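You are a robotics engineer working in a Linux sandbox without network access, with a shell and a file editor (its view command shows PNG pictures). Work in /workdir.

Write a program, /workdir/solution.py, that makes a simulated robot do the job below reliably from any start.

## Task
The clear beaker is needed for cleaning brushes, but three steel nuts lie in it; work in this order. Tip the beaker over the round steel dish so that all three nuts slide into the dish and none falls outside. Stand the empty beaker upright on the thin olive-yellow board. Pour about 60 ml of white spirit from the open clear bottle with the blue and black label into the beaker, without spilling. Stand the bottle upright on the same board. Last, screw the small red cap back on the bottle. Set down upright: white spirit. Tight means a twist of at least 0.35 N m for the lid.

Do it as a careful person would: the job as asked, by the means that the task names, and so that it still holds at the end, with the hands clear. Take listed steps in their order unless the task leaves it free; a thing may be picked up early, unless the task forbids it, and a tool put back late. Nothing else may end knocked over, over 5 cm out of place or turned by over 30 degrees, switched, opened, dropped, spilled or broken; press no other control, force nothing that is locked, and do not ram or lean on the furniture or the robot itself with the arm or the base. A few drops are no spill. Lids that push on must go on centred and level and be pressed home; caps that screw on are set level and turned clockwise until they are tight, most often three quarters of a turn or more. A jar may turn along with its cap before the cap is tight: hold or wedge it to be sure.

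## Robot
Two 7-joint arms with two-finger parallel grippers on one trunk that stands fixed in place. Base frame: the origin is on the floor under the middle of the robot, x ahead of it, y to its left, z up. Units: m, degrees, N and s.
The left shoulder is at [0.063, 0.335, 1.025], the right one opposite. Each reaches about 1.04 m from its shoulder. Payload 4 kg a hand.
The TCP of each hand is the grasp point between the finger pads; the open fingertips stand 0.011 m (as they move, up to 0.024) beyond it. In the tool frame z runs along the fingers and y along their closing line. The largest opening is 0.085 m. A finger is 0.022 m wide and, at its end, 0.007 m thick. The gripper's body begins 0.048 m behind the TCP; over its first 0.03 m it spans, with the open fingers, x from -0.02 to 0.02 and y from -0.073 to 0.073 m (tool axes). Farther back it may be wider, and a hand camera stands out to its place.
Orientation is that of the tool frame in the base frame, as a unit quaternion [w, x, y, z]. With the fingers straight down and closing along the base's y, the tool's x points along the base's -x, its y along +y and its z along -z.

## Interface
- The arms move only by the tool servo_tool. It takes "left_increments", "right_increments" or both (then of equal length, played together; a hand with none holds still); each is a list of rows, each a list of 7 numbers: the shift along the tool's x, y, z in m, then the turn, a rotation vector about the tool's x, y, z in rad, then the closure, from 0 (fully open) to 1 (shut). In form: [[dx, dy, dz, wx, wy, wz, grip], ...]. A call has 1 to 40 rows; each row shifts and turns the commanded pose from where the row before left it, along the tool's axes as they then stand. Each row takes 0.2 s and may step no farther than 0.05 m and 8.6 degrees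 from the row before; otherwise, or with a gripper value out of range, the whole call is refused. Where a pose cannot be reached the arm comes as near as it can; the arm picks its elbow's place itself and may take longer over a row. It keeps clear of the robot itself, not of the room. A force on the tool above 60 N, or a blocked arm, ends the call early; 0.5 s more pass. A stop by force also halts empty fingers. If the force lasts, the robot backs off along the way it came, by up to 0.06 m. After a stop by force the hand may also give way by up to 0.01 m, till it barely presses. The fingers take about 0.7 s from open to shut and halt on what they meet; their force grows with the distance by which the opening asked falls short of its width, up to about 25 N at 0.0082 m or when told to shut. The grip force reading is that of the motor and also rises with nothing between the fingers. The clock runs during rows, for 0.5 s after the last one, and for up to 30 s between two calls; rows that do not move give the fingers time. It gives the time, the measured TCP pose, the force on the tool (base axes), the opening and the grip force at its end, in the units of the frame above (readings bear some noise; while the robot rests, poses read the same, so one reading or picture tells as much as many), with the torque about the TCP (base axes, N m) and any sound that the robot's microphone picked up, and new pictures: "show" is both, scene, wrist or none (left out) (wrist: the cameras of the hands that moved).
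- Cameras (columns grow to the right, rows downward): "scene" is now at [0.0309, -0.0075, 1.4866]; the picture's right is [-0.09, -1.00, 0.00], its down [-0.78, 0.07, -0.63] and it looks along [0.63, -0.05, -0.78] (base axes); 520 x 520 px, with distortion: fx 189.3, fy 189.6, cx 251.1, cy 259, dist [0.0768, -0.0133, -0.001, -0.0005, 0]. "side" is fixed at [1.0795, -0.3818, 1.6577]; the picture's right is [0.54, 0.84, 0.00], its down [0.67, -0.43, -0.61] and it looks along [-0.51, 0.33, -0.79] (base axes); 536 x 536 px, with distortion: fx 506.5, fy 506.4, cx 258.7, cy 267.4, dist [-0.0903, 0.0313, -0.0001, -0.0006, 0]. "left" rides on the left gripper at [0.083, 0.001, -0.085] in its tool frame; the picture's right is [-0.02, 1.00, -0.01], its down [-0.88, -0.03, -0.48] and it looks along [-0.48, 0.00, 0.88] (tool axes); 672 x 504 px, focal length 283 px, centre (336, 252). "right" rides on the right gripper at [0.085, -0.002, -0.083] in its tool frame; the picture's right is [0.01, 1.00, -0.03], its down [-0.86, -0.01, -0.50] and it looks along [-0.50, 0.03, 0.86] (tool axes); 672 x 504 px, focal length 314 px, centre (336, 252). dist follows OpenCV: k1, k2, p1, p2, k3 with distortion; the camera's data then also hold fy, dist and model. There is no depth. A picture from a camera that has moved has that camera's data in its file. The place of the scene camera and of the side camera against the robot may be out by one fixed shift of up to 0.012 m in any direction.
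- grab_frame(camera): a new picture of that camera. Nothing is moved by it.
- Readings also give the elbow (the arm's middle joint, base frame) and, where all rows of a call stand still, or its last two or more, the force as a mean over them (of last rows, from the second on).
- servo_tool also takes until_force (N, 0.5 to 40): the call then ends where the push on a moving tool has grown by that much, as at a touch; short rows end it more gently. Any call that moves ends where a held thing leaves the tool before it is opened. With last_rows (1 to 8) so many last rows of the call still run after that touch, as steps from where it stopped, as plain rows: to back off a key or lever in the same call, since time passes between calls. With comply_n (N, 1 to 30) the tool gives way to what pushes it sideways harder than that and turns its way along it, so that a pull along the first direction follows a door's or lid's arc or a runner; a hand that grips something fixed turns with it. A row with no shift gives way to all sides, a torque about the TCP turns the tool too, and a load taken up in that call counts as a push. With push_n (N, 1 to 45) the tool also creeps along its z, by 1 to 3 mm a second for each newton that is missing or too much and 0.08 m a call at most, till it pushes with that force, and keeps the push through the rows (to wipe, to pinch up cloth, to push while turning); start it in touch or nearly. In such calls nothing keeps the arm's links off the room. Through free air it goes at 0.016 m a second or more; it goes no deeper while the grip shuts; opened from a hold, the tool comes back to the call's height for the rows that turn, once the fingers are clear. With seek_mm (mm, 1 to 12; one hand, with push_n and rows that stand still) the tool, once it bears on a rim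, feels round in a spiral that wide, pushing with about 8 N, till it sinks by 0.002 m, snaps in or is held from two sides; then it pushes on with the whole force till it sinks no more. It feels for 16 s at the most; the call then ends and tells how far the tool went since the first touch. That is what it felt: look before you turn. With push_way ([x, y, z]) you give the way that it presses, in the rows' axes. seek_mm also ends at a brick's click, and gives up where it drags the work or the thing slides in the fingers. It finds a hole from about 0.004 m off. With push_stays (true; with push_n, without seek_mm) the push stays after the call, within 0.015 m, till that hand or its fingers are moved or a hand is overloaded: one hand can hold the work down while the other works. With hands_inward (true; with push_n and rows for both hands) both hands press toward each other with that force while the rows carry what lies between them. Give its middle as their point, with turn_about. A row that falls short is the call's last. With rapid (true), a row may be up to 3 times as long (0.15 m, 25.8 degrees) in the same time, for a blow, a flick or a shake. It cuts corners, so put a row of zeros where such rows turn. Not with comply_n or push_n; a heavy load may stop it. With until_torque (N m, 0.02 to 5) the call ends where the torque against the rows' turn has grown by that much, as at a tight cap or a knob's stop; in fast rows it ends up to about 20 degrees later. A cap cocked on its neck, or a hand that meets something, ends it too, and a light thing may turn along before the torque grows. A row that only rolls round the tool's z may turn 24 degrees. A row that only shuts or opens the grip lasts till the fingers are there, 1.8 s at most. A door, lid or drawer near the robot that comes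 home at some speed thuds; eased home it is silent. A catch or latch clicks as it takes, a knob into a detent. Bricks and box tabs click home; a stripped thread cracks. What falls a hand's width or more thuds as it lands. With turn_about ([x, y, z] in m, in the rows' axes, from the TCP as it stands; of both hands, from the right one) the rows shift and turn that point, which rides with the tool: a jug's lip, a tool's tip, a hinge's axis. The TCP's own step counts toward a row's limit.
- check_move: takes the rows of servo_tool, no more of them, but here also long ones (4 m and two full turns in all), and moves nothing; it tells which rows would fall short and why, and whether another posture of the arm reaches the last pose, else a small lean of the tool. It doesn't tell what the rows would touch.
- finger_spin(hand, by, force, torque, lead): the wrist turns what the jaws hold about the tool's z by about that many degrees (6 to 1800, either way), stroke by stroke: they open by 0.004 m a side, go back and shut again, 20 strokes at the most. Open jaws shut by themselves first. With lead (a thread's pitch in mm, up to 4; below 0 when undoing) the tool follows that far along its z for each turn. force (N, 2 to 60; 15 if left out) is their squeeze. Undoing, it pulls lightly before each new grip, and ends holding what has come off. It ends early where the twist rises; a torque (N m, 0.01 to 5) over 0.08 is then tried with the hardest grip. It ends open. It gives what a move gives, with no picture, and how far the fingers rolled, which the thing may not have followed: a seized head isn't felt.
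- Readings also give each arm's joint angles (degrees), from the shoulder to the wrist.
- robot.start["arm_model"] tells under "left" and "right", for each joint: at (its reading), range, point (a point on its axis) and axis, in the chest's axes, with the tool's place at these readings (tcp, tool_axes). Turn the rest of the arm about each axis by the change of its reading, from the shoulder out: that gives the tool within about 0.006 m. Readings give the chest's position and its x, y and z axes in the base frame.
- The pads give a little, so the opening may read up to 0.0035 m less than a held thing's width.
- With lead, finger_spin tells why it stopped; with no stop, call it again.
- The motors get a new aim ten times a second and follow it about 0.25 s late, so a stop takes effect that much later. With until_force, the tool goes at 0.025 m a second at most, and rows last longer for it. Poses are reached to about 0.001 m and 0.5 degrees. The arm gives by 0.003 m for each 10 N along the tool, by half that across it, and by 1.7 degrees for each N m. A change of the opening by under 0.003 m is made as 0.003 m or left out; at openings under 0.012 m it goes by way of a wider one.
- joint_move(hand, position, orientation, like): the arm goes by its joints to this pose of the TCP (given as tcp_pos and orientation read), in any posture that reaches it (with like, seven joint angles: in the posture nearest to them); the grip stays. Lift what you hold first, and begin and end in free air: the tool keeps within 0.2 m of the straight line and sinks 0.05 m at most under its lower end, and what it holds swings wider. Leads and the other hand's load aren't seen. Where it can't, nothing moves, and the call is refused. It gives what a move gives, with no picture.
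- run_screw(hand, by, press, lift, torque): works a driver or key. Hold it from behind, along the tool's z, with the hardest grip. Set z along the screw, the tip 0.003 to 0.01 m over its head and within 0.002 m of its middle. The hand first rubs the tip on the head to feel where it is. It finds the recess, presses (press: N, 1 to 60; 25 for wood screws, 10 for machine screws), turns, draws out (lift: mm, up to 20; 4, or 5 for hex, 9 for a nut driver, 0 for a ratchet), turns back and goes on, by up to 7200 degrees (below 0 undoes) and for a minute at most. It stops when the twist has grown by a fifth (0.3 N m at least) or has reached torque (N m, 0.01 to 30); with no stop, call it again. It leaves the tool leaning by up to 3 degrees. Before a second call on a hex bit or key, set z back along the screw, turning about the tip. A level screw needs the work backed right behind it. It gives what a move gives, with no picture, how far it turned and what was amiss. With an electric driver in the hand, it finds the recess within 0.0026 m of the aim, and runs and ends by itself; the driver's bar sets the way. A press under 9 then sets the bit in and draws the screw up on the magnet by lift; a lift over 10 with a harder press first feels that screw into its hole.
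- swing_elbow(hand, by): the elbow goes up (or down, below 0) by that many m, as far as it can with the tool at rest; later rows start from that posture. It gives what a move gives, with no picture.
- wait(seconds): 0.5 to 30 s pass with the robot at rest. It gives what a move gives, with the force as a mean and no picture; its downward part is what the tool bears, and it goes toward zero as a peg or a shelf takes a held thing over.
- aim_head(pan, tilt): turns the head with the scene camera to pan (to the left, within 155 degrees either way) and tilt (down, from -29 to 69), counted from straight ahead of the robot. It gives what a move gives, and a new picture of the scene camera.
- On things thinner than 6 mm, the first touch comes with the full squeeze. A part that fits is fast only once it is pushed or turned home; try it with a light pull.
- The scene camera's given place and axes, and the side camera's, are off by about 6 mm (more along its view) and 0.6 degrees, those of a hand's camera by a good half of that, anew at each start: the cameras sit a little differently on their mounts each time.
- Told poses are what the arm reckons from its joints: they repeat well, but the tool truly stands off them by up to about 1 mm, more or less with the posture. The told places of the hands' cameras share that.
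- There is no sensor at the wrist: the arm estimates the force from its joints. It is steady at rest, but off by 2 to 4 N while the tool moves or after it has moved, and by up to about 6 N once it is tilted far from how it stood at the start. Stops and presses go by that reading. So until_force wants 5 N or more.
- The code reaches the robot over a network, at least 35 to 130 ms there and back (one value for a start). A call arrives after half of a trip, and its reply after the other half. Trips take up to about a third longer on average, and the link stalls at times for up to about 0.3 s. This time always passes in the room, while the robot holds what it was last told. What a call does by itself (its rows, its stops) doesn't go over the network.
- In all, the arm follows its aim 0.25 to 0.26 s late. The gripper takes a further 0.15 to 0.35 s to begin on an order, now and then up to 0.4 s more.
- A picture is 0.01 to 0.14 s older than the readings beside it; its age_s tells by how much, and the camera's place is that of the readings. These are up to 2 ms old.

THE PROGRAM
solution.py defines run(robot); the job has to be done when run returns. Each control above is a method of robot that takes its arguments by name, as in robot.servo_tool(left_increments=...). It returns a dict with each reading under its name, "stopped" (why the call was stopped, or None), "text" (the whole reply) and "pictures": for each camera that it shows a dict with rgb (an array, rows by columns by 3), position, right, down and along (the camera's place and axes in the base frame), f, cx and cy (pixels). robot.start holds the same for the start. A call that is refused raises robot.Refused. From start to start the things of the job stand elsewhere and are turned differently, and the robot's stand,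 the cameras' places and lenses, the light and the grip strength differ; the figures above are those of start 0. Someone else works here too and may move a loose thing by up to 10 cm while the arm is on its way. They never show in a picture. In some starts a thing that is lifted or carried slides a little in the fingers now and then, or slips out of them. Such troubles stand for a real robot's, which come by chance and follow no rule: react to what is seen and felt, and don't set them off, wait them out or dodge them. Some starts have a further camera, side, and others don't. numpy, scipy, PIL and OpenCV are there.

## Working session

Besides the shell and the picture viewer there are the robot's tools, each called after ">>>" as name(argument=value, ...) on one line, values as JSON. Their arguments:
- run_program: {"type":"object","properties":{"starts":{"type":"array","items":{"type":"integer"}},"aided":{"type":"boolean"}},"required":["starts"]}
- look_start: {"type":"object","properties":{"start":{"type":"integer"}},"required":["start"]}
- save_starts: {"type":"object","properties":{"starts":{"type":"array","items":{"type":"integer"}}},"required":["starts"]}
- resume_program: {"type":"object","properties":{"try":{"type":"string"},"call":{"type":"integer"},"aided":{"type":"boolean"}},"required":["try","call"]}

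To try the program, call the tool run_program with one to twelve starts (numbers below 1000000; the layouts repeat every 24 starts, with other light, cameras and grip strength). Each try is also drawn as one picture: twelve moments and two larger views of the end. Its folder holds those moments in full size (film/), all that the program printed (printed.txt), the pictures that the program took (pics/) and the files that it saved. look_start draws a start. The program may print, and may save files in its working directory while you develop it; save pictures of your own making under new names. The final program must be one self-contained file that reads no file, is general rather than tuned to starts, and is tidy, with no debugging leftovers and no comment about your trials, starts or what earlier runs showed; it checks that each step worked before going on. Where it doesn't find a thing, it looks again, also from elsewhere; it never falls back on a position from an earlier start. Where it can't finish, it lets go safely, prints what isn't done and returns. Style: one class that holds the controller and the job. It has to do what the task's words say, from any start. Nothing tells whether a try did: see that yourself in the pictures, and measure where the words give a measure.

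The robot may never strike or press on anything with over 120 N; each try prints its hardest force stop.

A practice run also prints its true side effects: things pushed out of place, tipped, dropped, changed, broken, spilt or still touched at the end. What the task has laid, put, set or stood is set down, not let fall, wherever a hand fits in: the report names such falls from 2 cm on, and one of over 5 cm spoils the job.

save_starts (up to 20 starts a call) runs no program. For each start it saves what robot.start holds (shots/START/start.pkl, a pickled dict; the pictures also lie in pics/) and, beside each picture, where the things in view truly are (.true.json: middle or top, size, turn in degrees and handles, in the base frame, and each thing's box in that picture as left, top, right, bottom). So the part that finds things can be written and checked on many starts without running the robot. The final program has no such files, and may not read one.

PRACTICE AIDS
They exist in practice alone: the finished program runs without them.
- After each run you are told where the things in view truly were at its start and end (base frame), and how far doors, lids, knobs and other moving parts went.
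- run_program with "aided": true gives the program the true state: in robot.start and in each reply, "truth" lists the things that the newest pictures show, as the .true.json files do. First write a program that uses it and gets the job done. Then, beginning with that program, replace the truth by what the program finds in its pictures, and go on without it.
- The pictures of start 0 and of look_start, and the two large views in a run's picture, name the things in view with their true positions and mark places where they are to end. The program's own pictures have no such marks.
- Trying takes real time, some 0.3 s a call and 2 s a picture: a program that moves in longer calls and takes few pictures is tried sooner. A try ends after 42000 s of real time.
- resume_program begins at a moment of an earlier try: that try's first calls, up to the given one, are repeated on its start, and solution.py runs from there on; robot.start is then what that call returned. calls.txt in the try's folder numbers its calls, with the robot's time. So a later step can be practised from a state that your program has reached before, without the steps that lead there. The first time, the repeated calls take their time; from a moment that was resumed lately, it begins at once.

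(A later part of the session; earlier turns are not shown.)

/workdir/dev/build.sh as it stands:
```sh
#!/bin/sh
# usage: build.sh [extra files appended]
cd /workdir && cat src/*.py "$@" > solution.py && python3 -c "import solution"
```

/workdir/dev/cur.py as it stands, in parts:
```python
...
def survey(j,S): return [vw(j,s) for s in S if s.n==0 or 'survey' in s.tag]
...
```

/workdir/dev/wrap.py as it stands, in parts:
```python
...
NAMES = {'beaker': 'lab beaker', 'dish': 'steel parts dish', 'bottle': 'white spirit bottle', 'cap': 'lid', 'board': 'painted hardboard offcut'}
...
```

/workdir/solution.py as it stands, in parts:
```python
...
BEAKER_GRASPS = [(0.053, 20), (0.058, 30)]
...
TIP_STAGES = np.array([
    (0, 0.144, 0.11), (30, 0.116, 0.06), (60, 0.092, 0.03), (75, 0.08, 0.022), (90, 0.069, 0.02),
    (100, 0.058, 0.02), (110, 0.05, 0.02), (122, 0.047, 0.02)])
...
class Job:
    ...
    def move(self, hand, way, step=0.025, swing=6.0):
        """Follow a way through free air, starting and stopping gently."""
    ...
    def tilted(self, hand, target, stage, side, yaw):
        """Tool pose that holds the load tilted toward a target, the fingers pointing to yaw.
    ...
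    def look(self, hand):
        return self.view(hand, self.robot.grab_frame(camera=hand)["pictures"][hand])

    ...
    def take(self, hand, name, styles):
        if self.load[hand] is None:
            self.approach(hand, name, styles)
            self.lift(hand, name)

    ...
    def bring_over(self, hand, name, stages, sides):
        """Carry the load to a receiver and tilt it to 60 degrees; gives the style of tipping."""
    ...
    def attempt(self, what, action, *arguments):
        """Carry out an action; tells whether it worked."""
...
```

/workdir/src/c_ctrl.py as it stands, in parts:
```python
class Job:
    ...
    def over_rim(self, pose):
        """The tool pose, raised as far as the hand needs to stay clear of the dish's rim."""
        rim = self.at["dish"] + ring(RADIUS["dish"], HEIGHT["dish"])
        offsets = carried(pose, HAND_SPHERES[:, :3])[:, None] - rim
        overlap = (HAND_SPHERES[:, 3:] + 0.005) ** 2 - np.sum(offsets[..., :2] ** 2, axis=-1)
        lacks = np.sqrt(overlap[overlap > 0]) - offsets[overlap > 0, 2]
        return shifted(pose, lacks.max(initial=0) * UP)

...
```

```bash
cd /workdir && cat src/e_job.py
```

```text
    # ---------------------------------------------------------------- handling

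    def approach(self, hand, name, styles):
        """Bring the open fingers round a standing thing, watching it on the way."""
        grasp = self.side_grasp(hand, name, self.at[name], styles)
        grip, views = shifted(grasp, -self.at[name]), []
        self.travel(hand, self.overlook(grasp))
        for way, step in (([(STAND_OFF + 0.015, 0.03), (STAND_OFF, 0)], 0.025),
                          ([(STAND_OFF - 0.012, 0), (0, 0)], 0.012)):
            views.append(self.look(hand))
            self.track(name, views)
            grasp = shifted(grip, self.at[name])
            self.move(hand, [backed(grasp, *offsets) for offsets in way], step=step)

    def withdraw(self, hand):
        """Open the fingers and take them from round a thing: up if they point down, else back."""
        grasp = self.goal[hand]
        if grasp[2, 2] < -0.6:
            self.jaws(hand, max(self.opening[hand], 0.062))
            self.move(hand, [shifted(grasp, 0.06 * UP)], step=0.015)
            self.jaws(hand, JAW_SPAN)
        else:
            self.jaws(hand, JAW_SPAN)
            self.move(hand, [backed(grasp, STAND_OFF), self.overlook(grasp)], step=0.018)

    def close_on(self, hand, name):
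        if name == "bottle":
            self.squeeze(hand)
        else:
            self.pinch(hand, name)
        across = self.goal[hand][:3, 1]
        self.at[name] += across * (across @ (self.pose(hand)[:3, 3] - self.at[name]))

    def lift(self, hand, name):
        """Grip the thing between the fingers and raise it a little."""
        self.close_on(hand, name)
        origin = frame(self.at.pop(name))
        self.load[hand] = SimpleNamespace(name=name, origin=origin, slid=0.0, way_back=[],
                                          seat=np.linalg.inv(self.pose(hand)) @ origin)
        self.guide(hand, [shifted(origin, CARRY_HEIGHT * UP)], step=0.01)

    def guide(self, hand, way, step=0.02):
        """Move the load through these poses of its own, and make up for a slide in the fingers."""
        load = self.load[hand]
        self.move(hand, way @ np.linalg.inv(load.seat), step=step, swing=5)
        if self.check_load(hand):
            if (self.pose(hand) @ load.seat)[2, 3] < self.bench + 0.012:
                self.set_down(hand)
                raise RuntimeError(f"the {load.name} has slid down to the bench")
            self.move(hand, way[-1:] @ np.linalg.inv(load.seat), step=0.01)

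    def carry(self, hand, pose):
        """Carry the load upright to where this tool pose would hold it, looking at it often."""
        way = dense(self.route(hand, self.goal[hand], pose)) @ self.load[hand].seat
        for part in np.array_split(way, len(way) // 7 + 1):
            self.guide(hand, part)

    def take(self, hand, name, styles):
        if self.load[hand] is None:
            self.approach(hand, name, styles)
            self.lift(hand, name)

    def set_down(self, hand):
        """Lower the load from its carrying height till it stands, and let go of it."""
        if not (self.lower(hand, CARRY_HEIGHT - 0.014, force=15) or self.lower(hand, 0.07)):
            raise RuntimeError("nothing bears the load")
        load, self.load[hand] = self.load[hand], None
        x, y, z = (self.pose(hand) @ load.seat)[:3, 3]
        self.at[load.name] = np.array([x, y, np.clip(z, self.bench - 0.002, self.bench + 0.008)])
        self.jaws(hand, JAW_SPAN)

    def put_back(self, hand):
        load = self.load[hand]
        self.carry(hand, shifted(load.origin, CARRY_HEIGHT * UP) @ np.linalg.inv(load.seat))
        self.set_down(hand)
        self.withdraw(hand)

    def spot(self, name):
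        """Where on the board a thing is to stand; the bottle gets the end that is handier."""
        ends = [self.board.middle + side * (self.board.length / 2 - 0.054) * self.board.axis
                for side in (-1, 1)]
        shun = self.shoulder["right"] if name == "beaker" else self.at["beaker"]
        return max(ends, key=lambda end: np.linalg.norm(end - shun))

    def on_board(self, name):
        offset = self.at[name] - self.board.middle
        along, across = abs(offset @ self.board.axis), abs(offset @ np.cross(UP, self.board.axis))
        return max(along - self.board.length / 2, across - self.board.width / 2) < -0.035

    def put_on_board(self, hand):
        name, plans = self.load[hand].name, []
        spot, rise = self.spot(name), (CARRY_HEIGHT - BOARD_SIZE[2]) * UP
        for skew in range(-60, 61, 10):
            pose = self.upright(hand, spot, self.bearing(hand, spot) + skew)
            way = [backed(pose, share * STAND_OFF) for share in (0, 0.5, 1)]
            plans.append((self.cost(hand, way) + (skew / 60) ** 2, pose))
        self.carry(hand, shifted(cheapest(plans), rise))
        view = self.look(OTHER[hand])
        self.board.middle = self.spotted("board", self.board.middle, [view])
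        if name == "bottle":
            self.allow_for_pivot(view, name)
        pose = self.upright(hand, self.spot(name) + rise, pointing(self.goal[hand]))
        if np.any(np.greater(gap(self.goal[hand], pose), (0.008, 3))):
            self.carry(hand, pose)
        self.set_down(hand)
        self.move(hand, [backed(self.goal[hand], STAND_OFF, 0.002)], step=0.015)
        self.track(name, [self.look(hand)])
        self.move(hand, [backed(self.goal[hand], 0.02, 0.03)])
        if not self.on_board(name):
            raise RuntimeError(f"the {name} does not stand on the board")

    def bring_over(self, hand, name, stages, sides):
        """Carry the load to a receiver and tilt it to 60 degrees; gives the style of tipping."""
        def check_grip():
            if self.slid_far(hand):
                raise RuntimeError(f"the {load.name} has slid too far in the fingers")

        load = self.load[hand]
        check_grip()
        style = self.tipping(hand, name, stages, sides)
        self.carry(hand, self.tilted(hand, self.at[name], stages[0], *style))
        check_grip()
        self.track(name, [self.look("left")])
        way = [self.tilted(hand, self.at[name], stage, *style)
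               for stage in stages if stage[0] <= 60] @ load.seat
        load.way_back = way[::-1]
        self.guide(hand, way)
        check_grip()
        self.spotted(name, self.at[name], [self.look("left")])
        return style

    def slid_far(self, hand):
        return np.linalg.norm(self.load[hand].slid) > 0.003 + HEIGHT[self.load[hand].name] / 11

    def straighten(self, hand):
        """Take a tilted load back upright by the way that it came."""
        load = self.load[hand]
        now = self.goal[hand] @ load.seat
        way, load.way_back = [pose for pose in load.way_back if pose[2, 2] > now[2, 2] + 0.01], []
        self.guide(hand, way or [now])

    # ---------------------------------------------------------------- the beaker

    def empty_beaker(self):
        self.take("left", "beaker", BEAKER_GRASPS)
        style = self.bring_over("left", "dish", TIP_STAGES, (40, -40, 50, -50, 60, -60))
        way = [self.over_rim(self.tilted("left", self.at["dish"], stage, *style))
               for stage in TIP_STAGES]
        self.move("left", way[3:5], swing=3)
        self.move("left", way[5:], swing=0.9)
        self.now = self.robot.wait(seconds=0.5)
        self.move("left", way[:1:-1], step=0.02)
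        self.straighten("left")
        if not self.beaker_is_empty():
            raise RuntimeError("a nut is still in the beaker")

    def stand_beaker(self):
        self.take("left", "beaker", BEAKER_GRASPS)
        self.put_on_board("left")

    # ---------------------------------------------------------------- the white spirit

    def watch_beaker(self):
        """Put the left camera where it sees the beaker's wall and the bottle's mouth."""
        foot, plans = self.at["beaker"], []
        for skew in range(-40, 21, 10):
            pose = backed(frame(foot, aim(self.bearing("left", foot) + skew, 5)), 0.10, 0.075)
            plans.append((self.cost("left", [pose]) + ((skew + 10) / 40) ** 2, pose))
        self.travel("left", cheapest(plans))
        self.track("beaker", [self.look("left")])

    def meter(self, pose_at):
        """Tilt the bottle on in steps till the dose, with what is on its way, has run.

        Tells whether it got that far; it breaks off if the bottle turns in the fingers.
        """
        readings, limit, wet = [], POUR_STAGES[-1, 0], False
        while self.tilt < limit:
            amount, haze, view = self.contents()
            if self.pivot(view, "collar"):
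                return False
            readings.append((self.now["clock"], amount, haze))
            if not wet and (amount > 0 or haze - readings[0][2] > 0.04):
                limit, wet = min(limit, self.tilt + 5.5), True
            seconds, gain, _ = np.subtract(readings[-1], readings[-3:][0])
            flow = np.clip(gain / max(seconds, 1), 0.5, 14)
            time_left = (DOSE - amount) / flow - AFTERFLOW_TIME
            if time_left < 0.9:
                time.sleep(max(time_left, 0))
                break
            if time_left < 2.5:
                self.now = self.robot.wait(seconds=0.5)
                continue
            steps = (0.5, 1.0) if not wet else (0.45,) if amount < 0.75 * DOSE else (0.3,)
            if not self.servo("right", [pose_at(self.tilt + step) for step in steps]):
                raise RuntimeError(self.now["stopped"])
            self.tilt += steps[-1]
        return True

    def pour(self):
        def pose_at(tilt):
            stage = [np.interp(max(tilt, PAUSE_TILT), POUR_STAGES[:, 0], column)
                     for column in POUR_STAGES.T]
            return self.tilted("right", self.at["beaker"], stage, *style)

        self.watch_beaker()
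        self.take("right", "bottle", BOTTLE_GRASPS)
        style = self.bring_over("right", "beaker", POUR_STAGES, (70, 80, 60, 50))
        self.move("right", [pose_at(PAUSE_TILT)], step=0.008, swing=2)
        metered = False
        for _ in range(4):
            self.allow_for_pivot(self.look("left"), "collar")
            if self.amount > DOSE - 5 or metered and not self.amount:
                break
            self.move("right", [pose_at(self.tilt - 13), pose_at(self.tilt)], step=0.008, swing=2)
            try:
                metered = self.meter(pose_at)
            finally:
                self.servo("right", [pose_at(self.tilt - back) for back in (4, 9, 13, 15)])
                self.tilt -= 2
            self.now = self.robot.wait(seconds=0.5)
            self.amount = self.contents()[0]
        self.straighten("right")

    def stand_bottle(self):
        self.travel("left", self.lookout("left", 1))
        self.take("right", "bottle", BOTTLE_GRASPS)
        self.put_on_board("right")

    # ---------------------------------------------------------------- the cap

    def topple_plan(self):
        """A way (there, on with the cap, away) for giving a fallen cap a quarter turn.

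        The side of the cap that the fingers point to comes to lie below. A cap on its side whose
        open end faces the robot is righted by way of lying upside down.
        """
        half, top = HEIGHT["cap"] / 2, self.cap_pose[:3, 2]
        middle, plans = self.cap_pose[:3, 3] + half * top, []
        on_side = abs(top[2]) < 0.5
        before, after = (RADIUS["cap"], half) if on_side else (half, RADIUS["cap"])
        yaws = azimuth(top) + np.arange(0, 360, 180 if on_side else 20)
        for yaw, swivel, spot in product(yaws, range(-90, 91, 30), (self.cap_home, middle)):
            tips = middle + (after - 0.0085) * heading(yaw) - (before - 0.0105) * UP
            grasp = frame(tips, aim(yaw, 38)) @ frame(-0.022 * UP)
            steep, end = (turned(grasp, middle, heading(yaw + 90), angle) for angle in (52, 90))
            across = frame([*spot[:2], self.bench + after], turn(UP, swivel)) @ frame(-middle)
            way = [shifted(pose, rise * UP) for pose, rise in (
                (steep, 0.06), (grasp, 0.04), (grasp, 0), (grasp, 0.02), (steep, 0.025),
                (across @ steep, 0.025), (across @ end, 0.02), (across @ end, 0.001),
                (across @ end, 0.045), (across @ steep, 0.06))]
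            price = self.cost("right", dense(way), ignore=["cap"], floor=0)
            detour = abs(swivel) / 90 + (spot is middle) + 25 * max(top @ heading(yaw), 0)
            plans.append((price + detour, way))
        way = cheapest(plans)
        return way[:3], way[3:8], way[8:]

    def topple_cap(self):
        there, on, away = self.topple_plan()
        self.travel("right", there[0])
        if not self.reachable("right", there + on + away):
            raise RuntimeError("the arm cannot turn the cap over")
        self.missing = "cap", self.at["cap"]
        self.opening["right"] = 0.062
        self.move("right", there, step=0.012)
        self.pinch("right", "cap")
        self.move("right", on, step=0.008)
        self.jaws("right", 0.05)
        self.move("right", away, step=0.012)
        self.jaws("right", JAW_SPAN)
        self.find_missing()

    def cap_plan(self):
        """The best grasp on the cap, and the yaws at which a stroke begins and ends."""
        cap, neck, plans = self.at["cap"], self.at["bottle"] + CAP_SEAT * UP, []
        for rank, (pitch, stroke) in enumerate(CAP_GRASPS):
            sine, cosine = np.sin(np.radians(pitch)), np.cos(np.radians(pitch))
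            tool = frame([-0.012 * cosine, 0, 0.004 + 0.023 * sine + 0.011 * cosine], aim(0, pitch))
            picks, strokes = [], []
            for skew in range(-90, 91, 15):
                grasp = frame(cap, turn(UP, self.bearing("right", cap) + skew)) @ tool
                way = [grasp, shifted(grasp, 0.05 * UP), shifted(grasp, 0.11 * UP)]
                picks.append((self.cost("right", way, ignore=["cap"], floor=0) + (skew / 90) ** 2,
                              grasp))
                yaws = self.bearing("right", neck) + skew + np.linspace(stroke, -stroke, 5) / 2
                way = [frame(neck, turn(UP, yaw)) @ tool for yaw in yaws]
                way = self.beside_neck(way[0]) + way
                strokes.append((self.cost("right", way, ignore=["bottle"]) + (skew / 90) ** 2,
                                yaws[[0, -1]]))
            pick, swing = (min(each, key=lambda plan: plan[0]) for each in (picks, strokes))
            plans.append((pick[0] + swing[0] + 0.3 * rank, (pick[1], swing[1])))
        return cheapest(plans)

    @staticmethod
    def beside_neck(seated):
        """Two poses over that of the seated cap, from which the cap does not hide the neck."""
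        behind = backed(seated, 0.01 + 0.05 * seated[2, 0], 0.055)
        return [shifted(behind, side * behind[:3, 1]) for side in (0.03, -0.03)]

    def take_cap(self):
        grasp, self.stroke = self.cap_plan()
        grip, views = shifted(grasp, -self.at["cap"]), []
        self.travel("right", shifted(grasp, 0.11 * UP))
        self.opening["right"] = 0.062
        for heights, step in (([0.03], 0.02), ([0.02, 0], 0.008)):
            views.append(self.look("right"))
            self.track("cap", views)
            grasp = shifted(grip, self.at["cap"])
            self.move("right", [shifted(grasp, height * UP) for height in heights], step=step)
        self.track("cap", views + [self.look("right")])
        self.lift("right", "cap")

    def seat_cap(self):
        """Set the cap level on the neck, whose place is taken from two views beside it.

        Heights count from where the cap lay, so that an error in that cancels out.
        """
        def over(clearance):
            foot = self.at["bottle"] + (CAP_SEAT + clearance) * UP
            return self.upright("right", foot, self.stroke[0])

        def seated():
            return abs(self.pose("right")[2, 3] - over(0)[2, 3]) < 0.008

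        near, level = self.at["bottle"], self.load["right"].origin[2, 3] + BOARD_SIZE[2]
        self.travel("right", over(0.055))
        for _ in range(4):
            self.check_load("right")
            views = []
            for pose in self.beside_neck(over(0)):
                self.move("right", [pose])
                views.append(self.look("right"))
            self.at["bottle"] = np.append(self.find_neck(views, near), level)
            self.move("right", [over(0.045), over(0.024)], step=0.012)
            if self.lower("right", 0.034, force=7):
                if not seated():
                    down = self.goal["right"][:3, :3].T @ -UP
                    self.servo("right", [self.goal["right"]] * 2, push_n=7, seek_mm=4,
                               push_way=down.tolist())
                    self.goal["right"] = self.pose("right")
                if seated():
                    cap = (self.goal["right"] @ self.load["right"].seat)[:3, 3]
                    self.at["bottle"][:2], self.load["right"] = cap[:2], None
                    self.cap_grip = shifted(self.goal["right"], -self.at["bottle"])
                    return
            self.move("right", [over(0.055)], step=0.01)
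        self.put_back("right")
        self.missing = "cap", self.at["cap"]
        raise RuntimeError("the cap does not go on the neck")

    def twist(self, angle, **options):
        """Turn the right hand about the neck, following the thread."""
        angles = np.linspace(0, angle, int(abs(angle) / 6) + 2)[1:]
        poses = [shifted(turned(self.goal["right"], self.at["bottle"], UP, each),
                         each / 360 * 0.003 * UP) for each in angles]
        self.servo("right", poses, **options)

    def screw_cap(self):
        """Turn the cap stroke by stroke till the hands have twice felt that it is tight."""
        def torque():
            return (self.now["right_wrist_torque"][2] - 2 * self.now["left_wrist_torque"][2]) / 3

        begin, end = self.stroke
        parts, felt = int(np.ceil((begin - end) / 45)), 0
        for _ in range(int(900 / (begin - end))):
            idle = torque()
            for _ in range(parts):
                self.twist((end - begin) / parts, until_torque=1.2)
                felt += torque() - idle > TIGHT
                if felt == 2:
                    return
            self.jaws("right", 0.048)
            self.twist((begin - pointing(self.goal["right"]) + 90) % 360 - 90)
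            self.pinch("right", "cap")
        raise RuntimeError("the cap does not get tight")

    def cap_bottle(self):
        for _ in range(5):
            if self.cap_pose[2, 2] < 0.5:
                self.topple_cap()
        if self.load["right"] is None:
            self.travel("right", self.lookout("right"))
        self.approach("left", "bottle", STEADYING_GRASPS)
        self.close_on("left", "bottle")
        if self.cap_grip is None:
            if self.load["right"] is None:
                self.take_cap()
            self.seat_cap()
        else:
            self.travel("right", shifted(self.cap_grip, self.at["bottle"] + 0.06 * UP))
            self.move("right", [shifted(self.cap_grip, self.at["bottle"])], step=0.012)
            self.pinch("right", "cap")
        self.screw_cap()
        self.withdraw("right")
        self.withdraw("left")

    # ---------------------------------------------------------------- the whole job

    def step_back(self):
        """Take the hands clear and see that both things still stand on the board."""
        self.travel("right", self.lookout("right", 0, self.board.middle))
        self.travel("left", self.lookout("left", 0, self.board.middle))
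        views = [self.look(hand) for hand in HANDS]
        for name in ("beaker", "bottle"):
            self.at[name], scores = self.locate(views, name, frame(self.at[name]), (0.016, 0.016))
            if scores.max() < 0.2 or not self.on_board(name):
                raise RuntimeError(f"the {name} is no longer seen on the board")

    def recover(self):
        """After a mishap: right the loads, free the hands and find what has gone astray."""
        for hand in reversed(HANDS):
            load = self.load[hand]
            if load is not None:
                self.jaws(hand, self.opening[hand])
                if self.holds(hand):
                    self.straighten(hand)
                    continue
                place = np.append((self.pose(hand) @ load.seat)[:2, 3], self.bench)
                self.at[load.name], self.missing, self.load[hand] = place, (load.name, place), None
            hemmed_in = self.back and self.crowding(hand, self.goal[hand][None])
            if hemmed_in or self.opening[hand] < JAW_SPAN:
                self.withdraw(hand)
        for hand in HANDS:
            if self.load[hand] is not None and (self.missing or self.slid_far(hand)):
                self.put_back(hand)
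        if self.missing:
            self.find_missing()

    def attempt(self, what, action, *arguments):
        """Carry out an action; tells whether it worked."""
        try:
            action(*arguments)
        except (LookupError, RuntimeError, ValueError, self.robot.Refused) as trouble:
            print(f"Could not {what}: {trouble}")
            return False
        return True

    def run(self):
        plan = [("find the things", self.survey),
                ("tip the nuts into the dish", self.empty_beaker),
                ("stand the beaker on the board", self.stand_beaker),
                ("pour 60 ml of white spirit", self.pour),
                ("stand the bottle on the board", self.stand_bottle),
                ("screw the cap on", self.cap_bottle),
                ("check the result", self.step_back)]
        steps, mishaps = plan, 0
        while steps and mishaps < 7:
            if self.attempt(*steps[0]):
                steps, mishaps = steps[1:], 0
                continue
            mishaps += 1
            if not any(self.attempt("recover", self.recover) for _ in range(3)):
                break
        for hand in HANDS:
            if self.load[hand] is not None:
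                self.attempt("put the load back", self.put_back, hand)
        undone = [what for what, action in plan if (what, action) in steps
                  or action == self.pour and abs(self.amount - DOSE) > DOSE / 6]
        print(f"The beaker holds about {self.amount:.0f} ml.")
        print("Not done: " + "; ".join(undone) if undone else "The job is done.")


def run(robot):
    Job(robot).run()
```

```bash
cd /workdir && cat dev/wrap.py dev/dry.py dev/verify.py dev/una.py dev/ed.py; ls runs | tail -30
```

```text
# ======== practice wrapper
import pickle, time, traceback, inspect
np.set_printoptions(precision=4, suppress=True, linewidth=170)
NAMES = {'beaker': 'lab beaker', 'dish': 'steel parts dish', 'bottle': 'white spirit bottle', 'cap': 'lid', 'board': 'painted hardboard offcut'}
class Spy:
    def __init__(s, r):
        s.job = None; s.r = r; s.start = r.start; s.Refused = r.Refused; s.log = []; s.T = {}; s.n = 0; s.clock = 0; s.fresh = {}
        s.note('start', {}, r.start)
    def note(s, name, kw, rep):
        tag = '/'.join(f.function for f in inspect.stack(0)[2:12][::-1] if f.function not in ('run', 'call', '<module>', '<listcomp>', 'main', '_run_module_as_main', '_run_code'))
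        d = {k: v for k, v in rep.items() if k not in ('pictures', 'text')}
        d['cams'] = {c: {k: v for k, v in p.items() if k != 'rgb'} for c, p in (rep.get('pictures') or {}).items()}
        s.log.append(dict(n=s.n, call=name, kw=kw, tag=tag, rep=d))
        s.clock = rep.get('clock', s.clock)
        if rep.get('pictures'):
            for t in rep.get('truth') or []:
                s.T[t['name']] = t; s.fresh[t['name']] = s.n
            s.nuts = [t['centre'] for t in rep.get('truth') or [] if 'nut' in t['name']]
        if rep.get('heard'): print('  HEARD', s.n, tag, rep['heard'])
        if rep.get('stopped') and 'as much as was asked' not in rep['stopped'] and 'it sank' not in rep['stopped'] and 'squeeze' not in tag: print('  STOP', s.n, tag[-40:], s.clock, rep['stopped'][11:100])
        for k in rep:
            if 'out of reach' in k: print('  REACH', s.n, tag, k[:60], str(rep[k])[:60])
    def __getattr__(s, name):
        def call(**kw):
            if s.job: s.log[-1]['state'] = pickle.dumps({k: v for k, v in vars(s.job).items() if k not in ('robot', 'now', 'first_views')})
            s.n += 1
            try: rep = getattr(s.r, name)(**kw)
            except s.Refused as e:
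                print('  REFUSED', s.n, name, str(e)[:150]); raise
            s.note(name, kw, rep); return rep
        return call
def tfoot(t): return np.array([*t['centre'][:2], t['foot_top_z'][0]])
class Watch(Job):
    DRY = False
    def truth(s, name):
        return s.robot.T[NAMES[name]] if s.robot.fresh.get(NAMES[name]) == s.robot.n else None
    def track(s, name, views):
        Job.track(s, name, views); t = s.truth(name)
        if t and (np.linalg.norm(s.at[name] - tfoot(t)) > .007 or t['tilt'] > 2): print('  OFF', name, s.robot.n, ((s.at[name] - tfoot(t)) * 1e3).round(), t['tilt'])
    def check_load(s, hand):
        d = Job.check_load(s, hand); L = s.load[hand]; t = s.truth(L.name); e = np.zeros(3)
        if t: e = np.array(t['centre']) - carried(s.pose(hand) @ L.seat, HEIGHT[L.name] / 2 * UP[None])[0]
        if d > .012 or np.linalg.norm(e) > .012: print('  SLID', L.name, s.robot.n, round(d * 1e3), 'err', (e * 1e3).round())
        return d
    def pivot(s, view, part):
        d = Job.pivot(s, view, part)
        if d: print(' pivot', part, s.robot.n, round(d, 1))
        return d
    def gauge(s, view):
        g = Job.gauge(s, view); P = s.pose('right') @ s.load['right'].seat
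        s.robot.log[-1]['gauge'] = (s.now['clock'], np.degrees(np.arccos(P[2, 2])), *g); return g
    def meter(s, pose_at):
        return s.DRY or Job.meter(s, pose_at)
    def servo(s, hand, poses, **o):
        if 'seek_mm' in o: print(' seek', s.robot.n)
        return Job.servo(s, hand, poses, **o)
KIND = Watch
def main(job): job.run()
def run(robot):
    spy = Spy(robot); t0 = time.time()
    try:
        job = spy.job = KIND(spy); main(job)

    except Exception: traceback.print_exc(limit=-3)
    finally:
        pickle.dump(spy.log, open('log.pkl', 'wb')); print('calls', spy.n, 'clock', spy.clock, 'real', round(time.time() - t0))
Watch.DRY = True
"""verify.py RUN: crops of the dish after tipping (/tmp/dish.png) and of the beaker at rest after the pour (/tmp/lev.png)"""
from una import *
import sys
def one(r):
    j,view=ujob(r);P=pics(r);best=[]
    L=[(n,pic(f)) for n,h,f in P if h=='left']
    def px(p,x):
        c=campose(p);l=(x-c[:3,3])@c[:3,:3];return np.array([p['cx'],p['cy']])+p['f']*l[:2]/max(l[2],1e-3),l[2]
    calls=open(f'/workdir/runs/{r}/calls.txt').read()
    d=j.at['dish']
    # left pictures that look steeply down = tipped beaker; dish crops come after these
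    tipped=[n for n,p in L if abs(p['right'][2])>.4]
    after=[(n,p) for n,p in L if tipped and n>tipped[-1]]
    cand=[]
    for n,p in after+[(n,pic(f)) for n,h,f in P[-1:]]:
        q,z=px(p,d+.01*UP);s=.09*p['f']/max(z,.01)
        el=unit(np.array(p['position'])-d)[2]
        if z>.05 and s*.5<q[0]<672-s*.5 and s*.4<q[1]<504-s*.4: cand.append((n,p,q,s,el))
    def crop(p,q,s,txt,size=300,asp=1):
        im=cv2.getRectSubPix(p['rgb'][...,::-1].copy(),(int(2*s),int(2*s*asp)),tuple(map(float,q)));im=cv2.resize(im,(size,int(size*asp)),interpolation=cv2.INTER_CUBIC)
        im=np.uint8(np.clip(im*(130/np.median(im)),0,255));cv2.putText(im,txt,(3,16),0,.55,(0,255,255),2);return im
    D=[crop(p,q,s,f'{r[9:]} #{n}') for n,p,q,s,el in (cand[:1]+cand[-1:] if cand else [])]
    return D
if __name__=='__main__':
    R=sorted(os.path.basename(x) for pat in sys.argv[1:] for x in glob.glob(f'/workdir/runs/{pat}*'))
    out=pmap(one,R);mont(sum(out,[]),'/tmp/dish.png',6)
"""views of an unaided run, rebuilt from its pictures' json files"""
from cur import *
import json
def pics(r,hand=None):
    F=sorted(glob.glob(f'/workdir/runs/{r}/pics/*.png'),key=lambda f:int(os.path.basename(f).split('_')[0]))
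    return [(int(os.path.basename(f).split('_')[0]),h,f) for f in F for h in HANDS if f.endswith(h+'.png') and hand in(None,h)]
def pic(f): return dict(json.load(open(f[:-3]+'json')),rgb=cv2.imread(f)[...,::-1].copy())
def campose(p):
    R=Rotation.from_matrix(np.column_stack([p['right'],p['down'],p['along']])).as_matrix();return frame(p['position'],R)
def ujob(r):
    st=pickle.load(open('/workdir/shots/%s/start.pkl'%r.split('start')[1],'rb'));j=Job(NS(start=st))
    M={v.hand:v.mount for v in j.first_views}
    def view(n):
        _,h,f=[x for x in pics(r) if x[0]==n][0];p=pic(f);v=j.view(h,p);v.mount=M[h];v.tool=campose(p)@np.linalg.inv(M[h]);return v
    V=j.first_views+[view(n) for n,_,_ in pics(r)[2:8]]
    j.calibrate(V);j.find_back(V)
    for name in('board',*RADIUS): j.find(name,V)
    return j,view
def sub(p,*pairs):
    p='/workdir/'+(p if '/' in p else 'src/'+p);s=open(p).read()
    for a,b in pairs:
        assert s.count(a)==1,(p,a,s.count(a))
        s=s.replace(a,b)
    open(p,'w').write(s)
def method(p,name,text):
    import re
    p='/workdir/src/'+p;s=open(p).read()
    m=re.search(r'^    def %s\(.*?(?=^    def |^    @|^    # ---|^def |\Z)'%name,s,re.S|re.M)
    tail=m.group(0)[len(m.group(0).rstrip()):]
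    open(p,'w').write(s[:m.start()]+(text.strip('\n')+tail if text else '')+s[m.end():])
036_start310
036_start311
038_start210
038_start211
038_start212
038_start215
038_start220
038_start225
038_start302
038_start309
039_start211
039_start215
039_start218
039_start225
039_start230
039_start250
039_start302
039_start309
040_start312
040_start313
040_start314
040_start315
040_start316
040_start317
040_start318
040_start319
040_start320
040_start321
040_start322
040_start323
```

```bash
cd /workdir && cat dev/lg.py dev/cur.py dev/data.py | head -120; cat > dev/x_tip.py <<'EOF'

class Tip(Watch):
    def empty_beaker(self):
        self.take("left", "beaker", BEAKER_GRASPS)
        style = self.bring_over("left", "dish", TIP_STAGES, (40, -40, 50, -50, 60, -60))
        way = [self.over_rim(self.tilted("left", self.at["dish"], stage, *style))
               for stage in TIP_STAGES]
        d0 = np.array(self.robot.T[NAMES['dish']]['centre'])
        self.move("left", way[3:5], swing=3)
        self.move("left", way[5:], swing=0.9)
        self.now = self.robot.wait(seconds=0.5)
        self.after()
        self.move("left", way[:3:-1], step=0.02)
        self.after()
        for k in (3, 2, 1, 0):
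            self.move("left", [way[k]], step=0.02)
            self.after()
        self.look('right')
        d1 = np.array(self.robot.T[NAMES['dish']]['centre'])
        print('style', np.round(style), 'dish moved', ((d1 - d0) * 1e3).round(1))
        print([(round(np.linalg.norm((t['centre'] - d1)[:2]) * 1e3), round((t['centre'][2] - d1[2]) * 1e3)) for n, t in self.robot.T.items() if 'nut' in n])
    def after(self):
        self.look('left')
KIND = Tip
def main(job):
    job.survey()
    for _ in range(4):
        if job.attempt('tip', job.empty_beaker): break
        job.attempt('recover', job.recover)
EOF
dev/build.sh dev/wrap.py dev/x_tip.py
```

```text
import pickle,sys,glob,numpy as np
np.set_printoptions(precision=4,suppress=True,linewidth=200)
def load(r): return pickle.load(open(f'/workdir/runs/{r}/log.pkl','rb'))
if __name__=='__main__':
    L=load(sys.argv[1]);a,b=int(sys.argv[2]),int(sys.argv[3]);h=sys.argv[4];nm=sys.argv[5:] 
    o='left' if h=='right' else 'right'
    for e in L[a:b]:
        r=e['rep'];s='%d %s %s'%(e['n'],e['call'][:5],'/'.join(e['tag'].split('/')[-3:]))
        if 'clock' in r: s+=' t%.1f %s F%s T%s w%s %s oT%s %s'%(r['clock'],r[h+'_tcp_pos'],r[h+'_ft_force'],r[h+'_wrist_torque'][2],r[h+'_grip_width'],r[h+'_grip_force'],r[o+'_wrist_torque'][2],'STOP' if r['stopped'] else '')
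        for t in r.get('truth') or []:
            if any(n in t['name'] for n in nm) and r['cams']: s+=' %s %s %s'%(t['centre'],t['yaw'],t['tilt'])
        print(s)
import glob
exec(compile(''.join(open(f).read() for f in sorted(glob.glob('/workdir/src/*.py'))),'/workdir/solution.py','exec'))
from data import *
import time
def newjob(r):
    d=load(r)[0]['rep'];d['pictures']={h:dict(d['cams'][h],rgb=np.zeros((2,2,3))) for h in HANDS};return Job(NS(start=d))
def hands(S): return [s for s in S if s.hand in HANDS]
def pmap(f,xs):
    import multiprocessing as mp
    cv2.setNumThreads(1)
    with mp.get_context('fork').Pool(2) as p: return p.map(f,xs,1)
def vw(j,s):
    j.now=s.now;return j.view(s.hand,s.pic)
def caljob(r):
    j=newjob(r);vars(j).update(pickle.load(open('/tmp/cal.pkl','rb'))[r]);return j
def survey(j,S): return [vw(j,s) for s in S if s.n==0 or 'survey' in s.tag]
def truebench(S): return [foot(s.T['board'])[2] for s in S if 'board' in s.T][0]
def draw(j,v,items,txt=''):
    im=np.uint8(np.clip(v.rgb/j.white[v.hand]*140,0,255))[...,::-1].copy()
    for n,P,col in items:
        for *_,c in j.outline[n]:
            for p in j.project(v,carried(P,c))[::2]:
                if abs(p).max()<2000: cv2.circle(im,np.int32(p*16),22,col,-1,cv2.LINE_AA,4)
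    cv2.putText(im,txt,(5,495),0,.7,(0,255,255),2);return im
def pick(r,tag,hand,k=0):
    r=[x for x in runs() if x.endswith('start%d'%r)][-1] if isinstance(r,int) else r
    S=hands(shots(r));s=[s for s in S if tag in s.tag and s.hand[0]==hand][k];j=caljob(r);return j,s,vw(j,s)
from mont import mont
import sys,glob,os,pickle,cv2,numpy as np
from types import SimpleNamespace as NS
from lg import load
NAMES={'beaker':'lab beaker','dish':'steel parts dish','bottle':'white spirit bottle','cap':'lid','board':'painted hardboard offcut'}
def runs(pat='01[256]'):
    return sorted((os.path.basename(os.path.dirname(p)) for p in glob.glob(f'/workdir/runs/{pat}_*/log.pkl')),key=lambda r:int(r.split('start')[1]))
class Shot(NS):
    @property
    def pic(s): return dict(s.cam,rgb=cv2.imread(s.file)[...,::-1].copy())
def shots(r):
    L=load(r);out=[];F={c:sorted(glob.glob(f'/workdir/runs/{r}/pics/*_{c}.png'),key=lambda f:int(os.path.basename(f).split('_')[0])) for c in('left','right','scene','side')};now=None
    for e in L:
        if 'clock' in e['rep']: now=e['rep']
        for c,cam in e['rep']['cams'].items():
            if not F[c]: continue
            T={k:t for t in e['rep'].get('truth') or [] for k,v in NAMES.items() if t['name']==v}
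            out.append(Shot(run=r,n=e['n'],tag=e['tag'].replace('_run_module_as_main/','').replace('_run_code/',''),hand=c,cam=cam,file=F[c].pop(0),T=T,now=now,state=e.get('state')))
    return out
def foot(t): return np.array([*t['centre'][:2],t['foot_top_z'][0]])
if __name__=='__main__':
    from mont import mont
    S=[s for s in shots(sys.argv[1]) if s.hand in('left','right')]
    S=[s for s in S if s.n in eval(sys.argv[2])]
    A=[]
    for s in S:
        im=cv2.imread(s.file);cv2.putText(im,'%d %s %s'%(s.n,s.hand[0],s.tag[-40:]),(5,20),0,.7,(0,255,0),2);A.append(im)
    mont(A,'/tmp/a.png',int(sys.argv[3]),int(sys.argv[4]))
```

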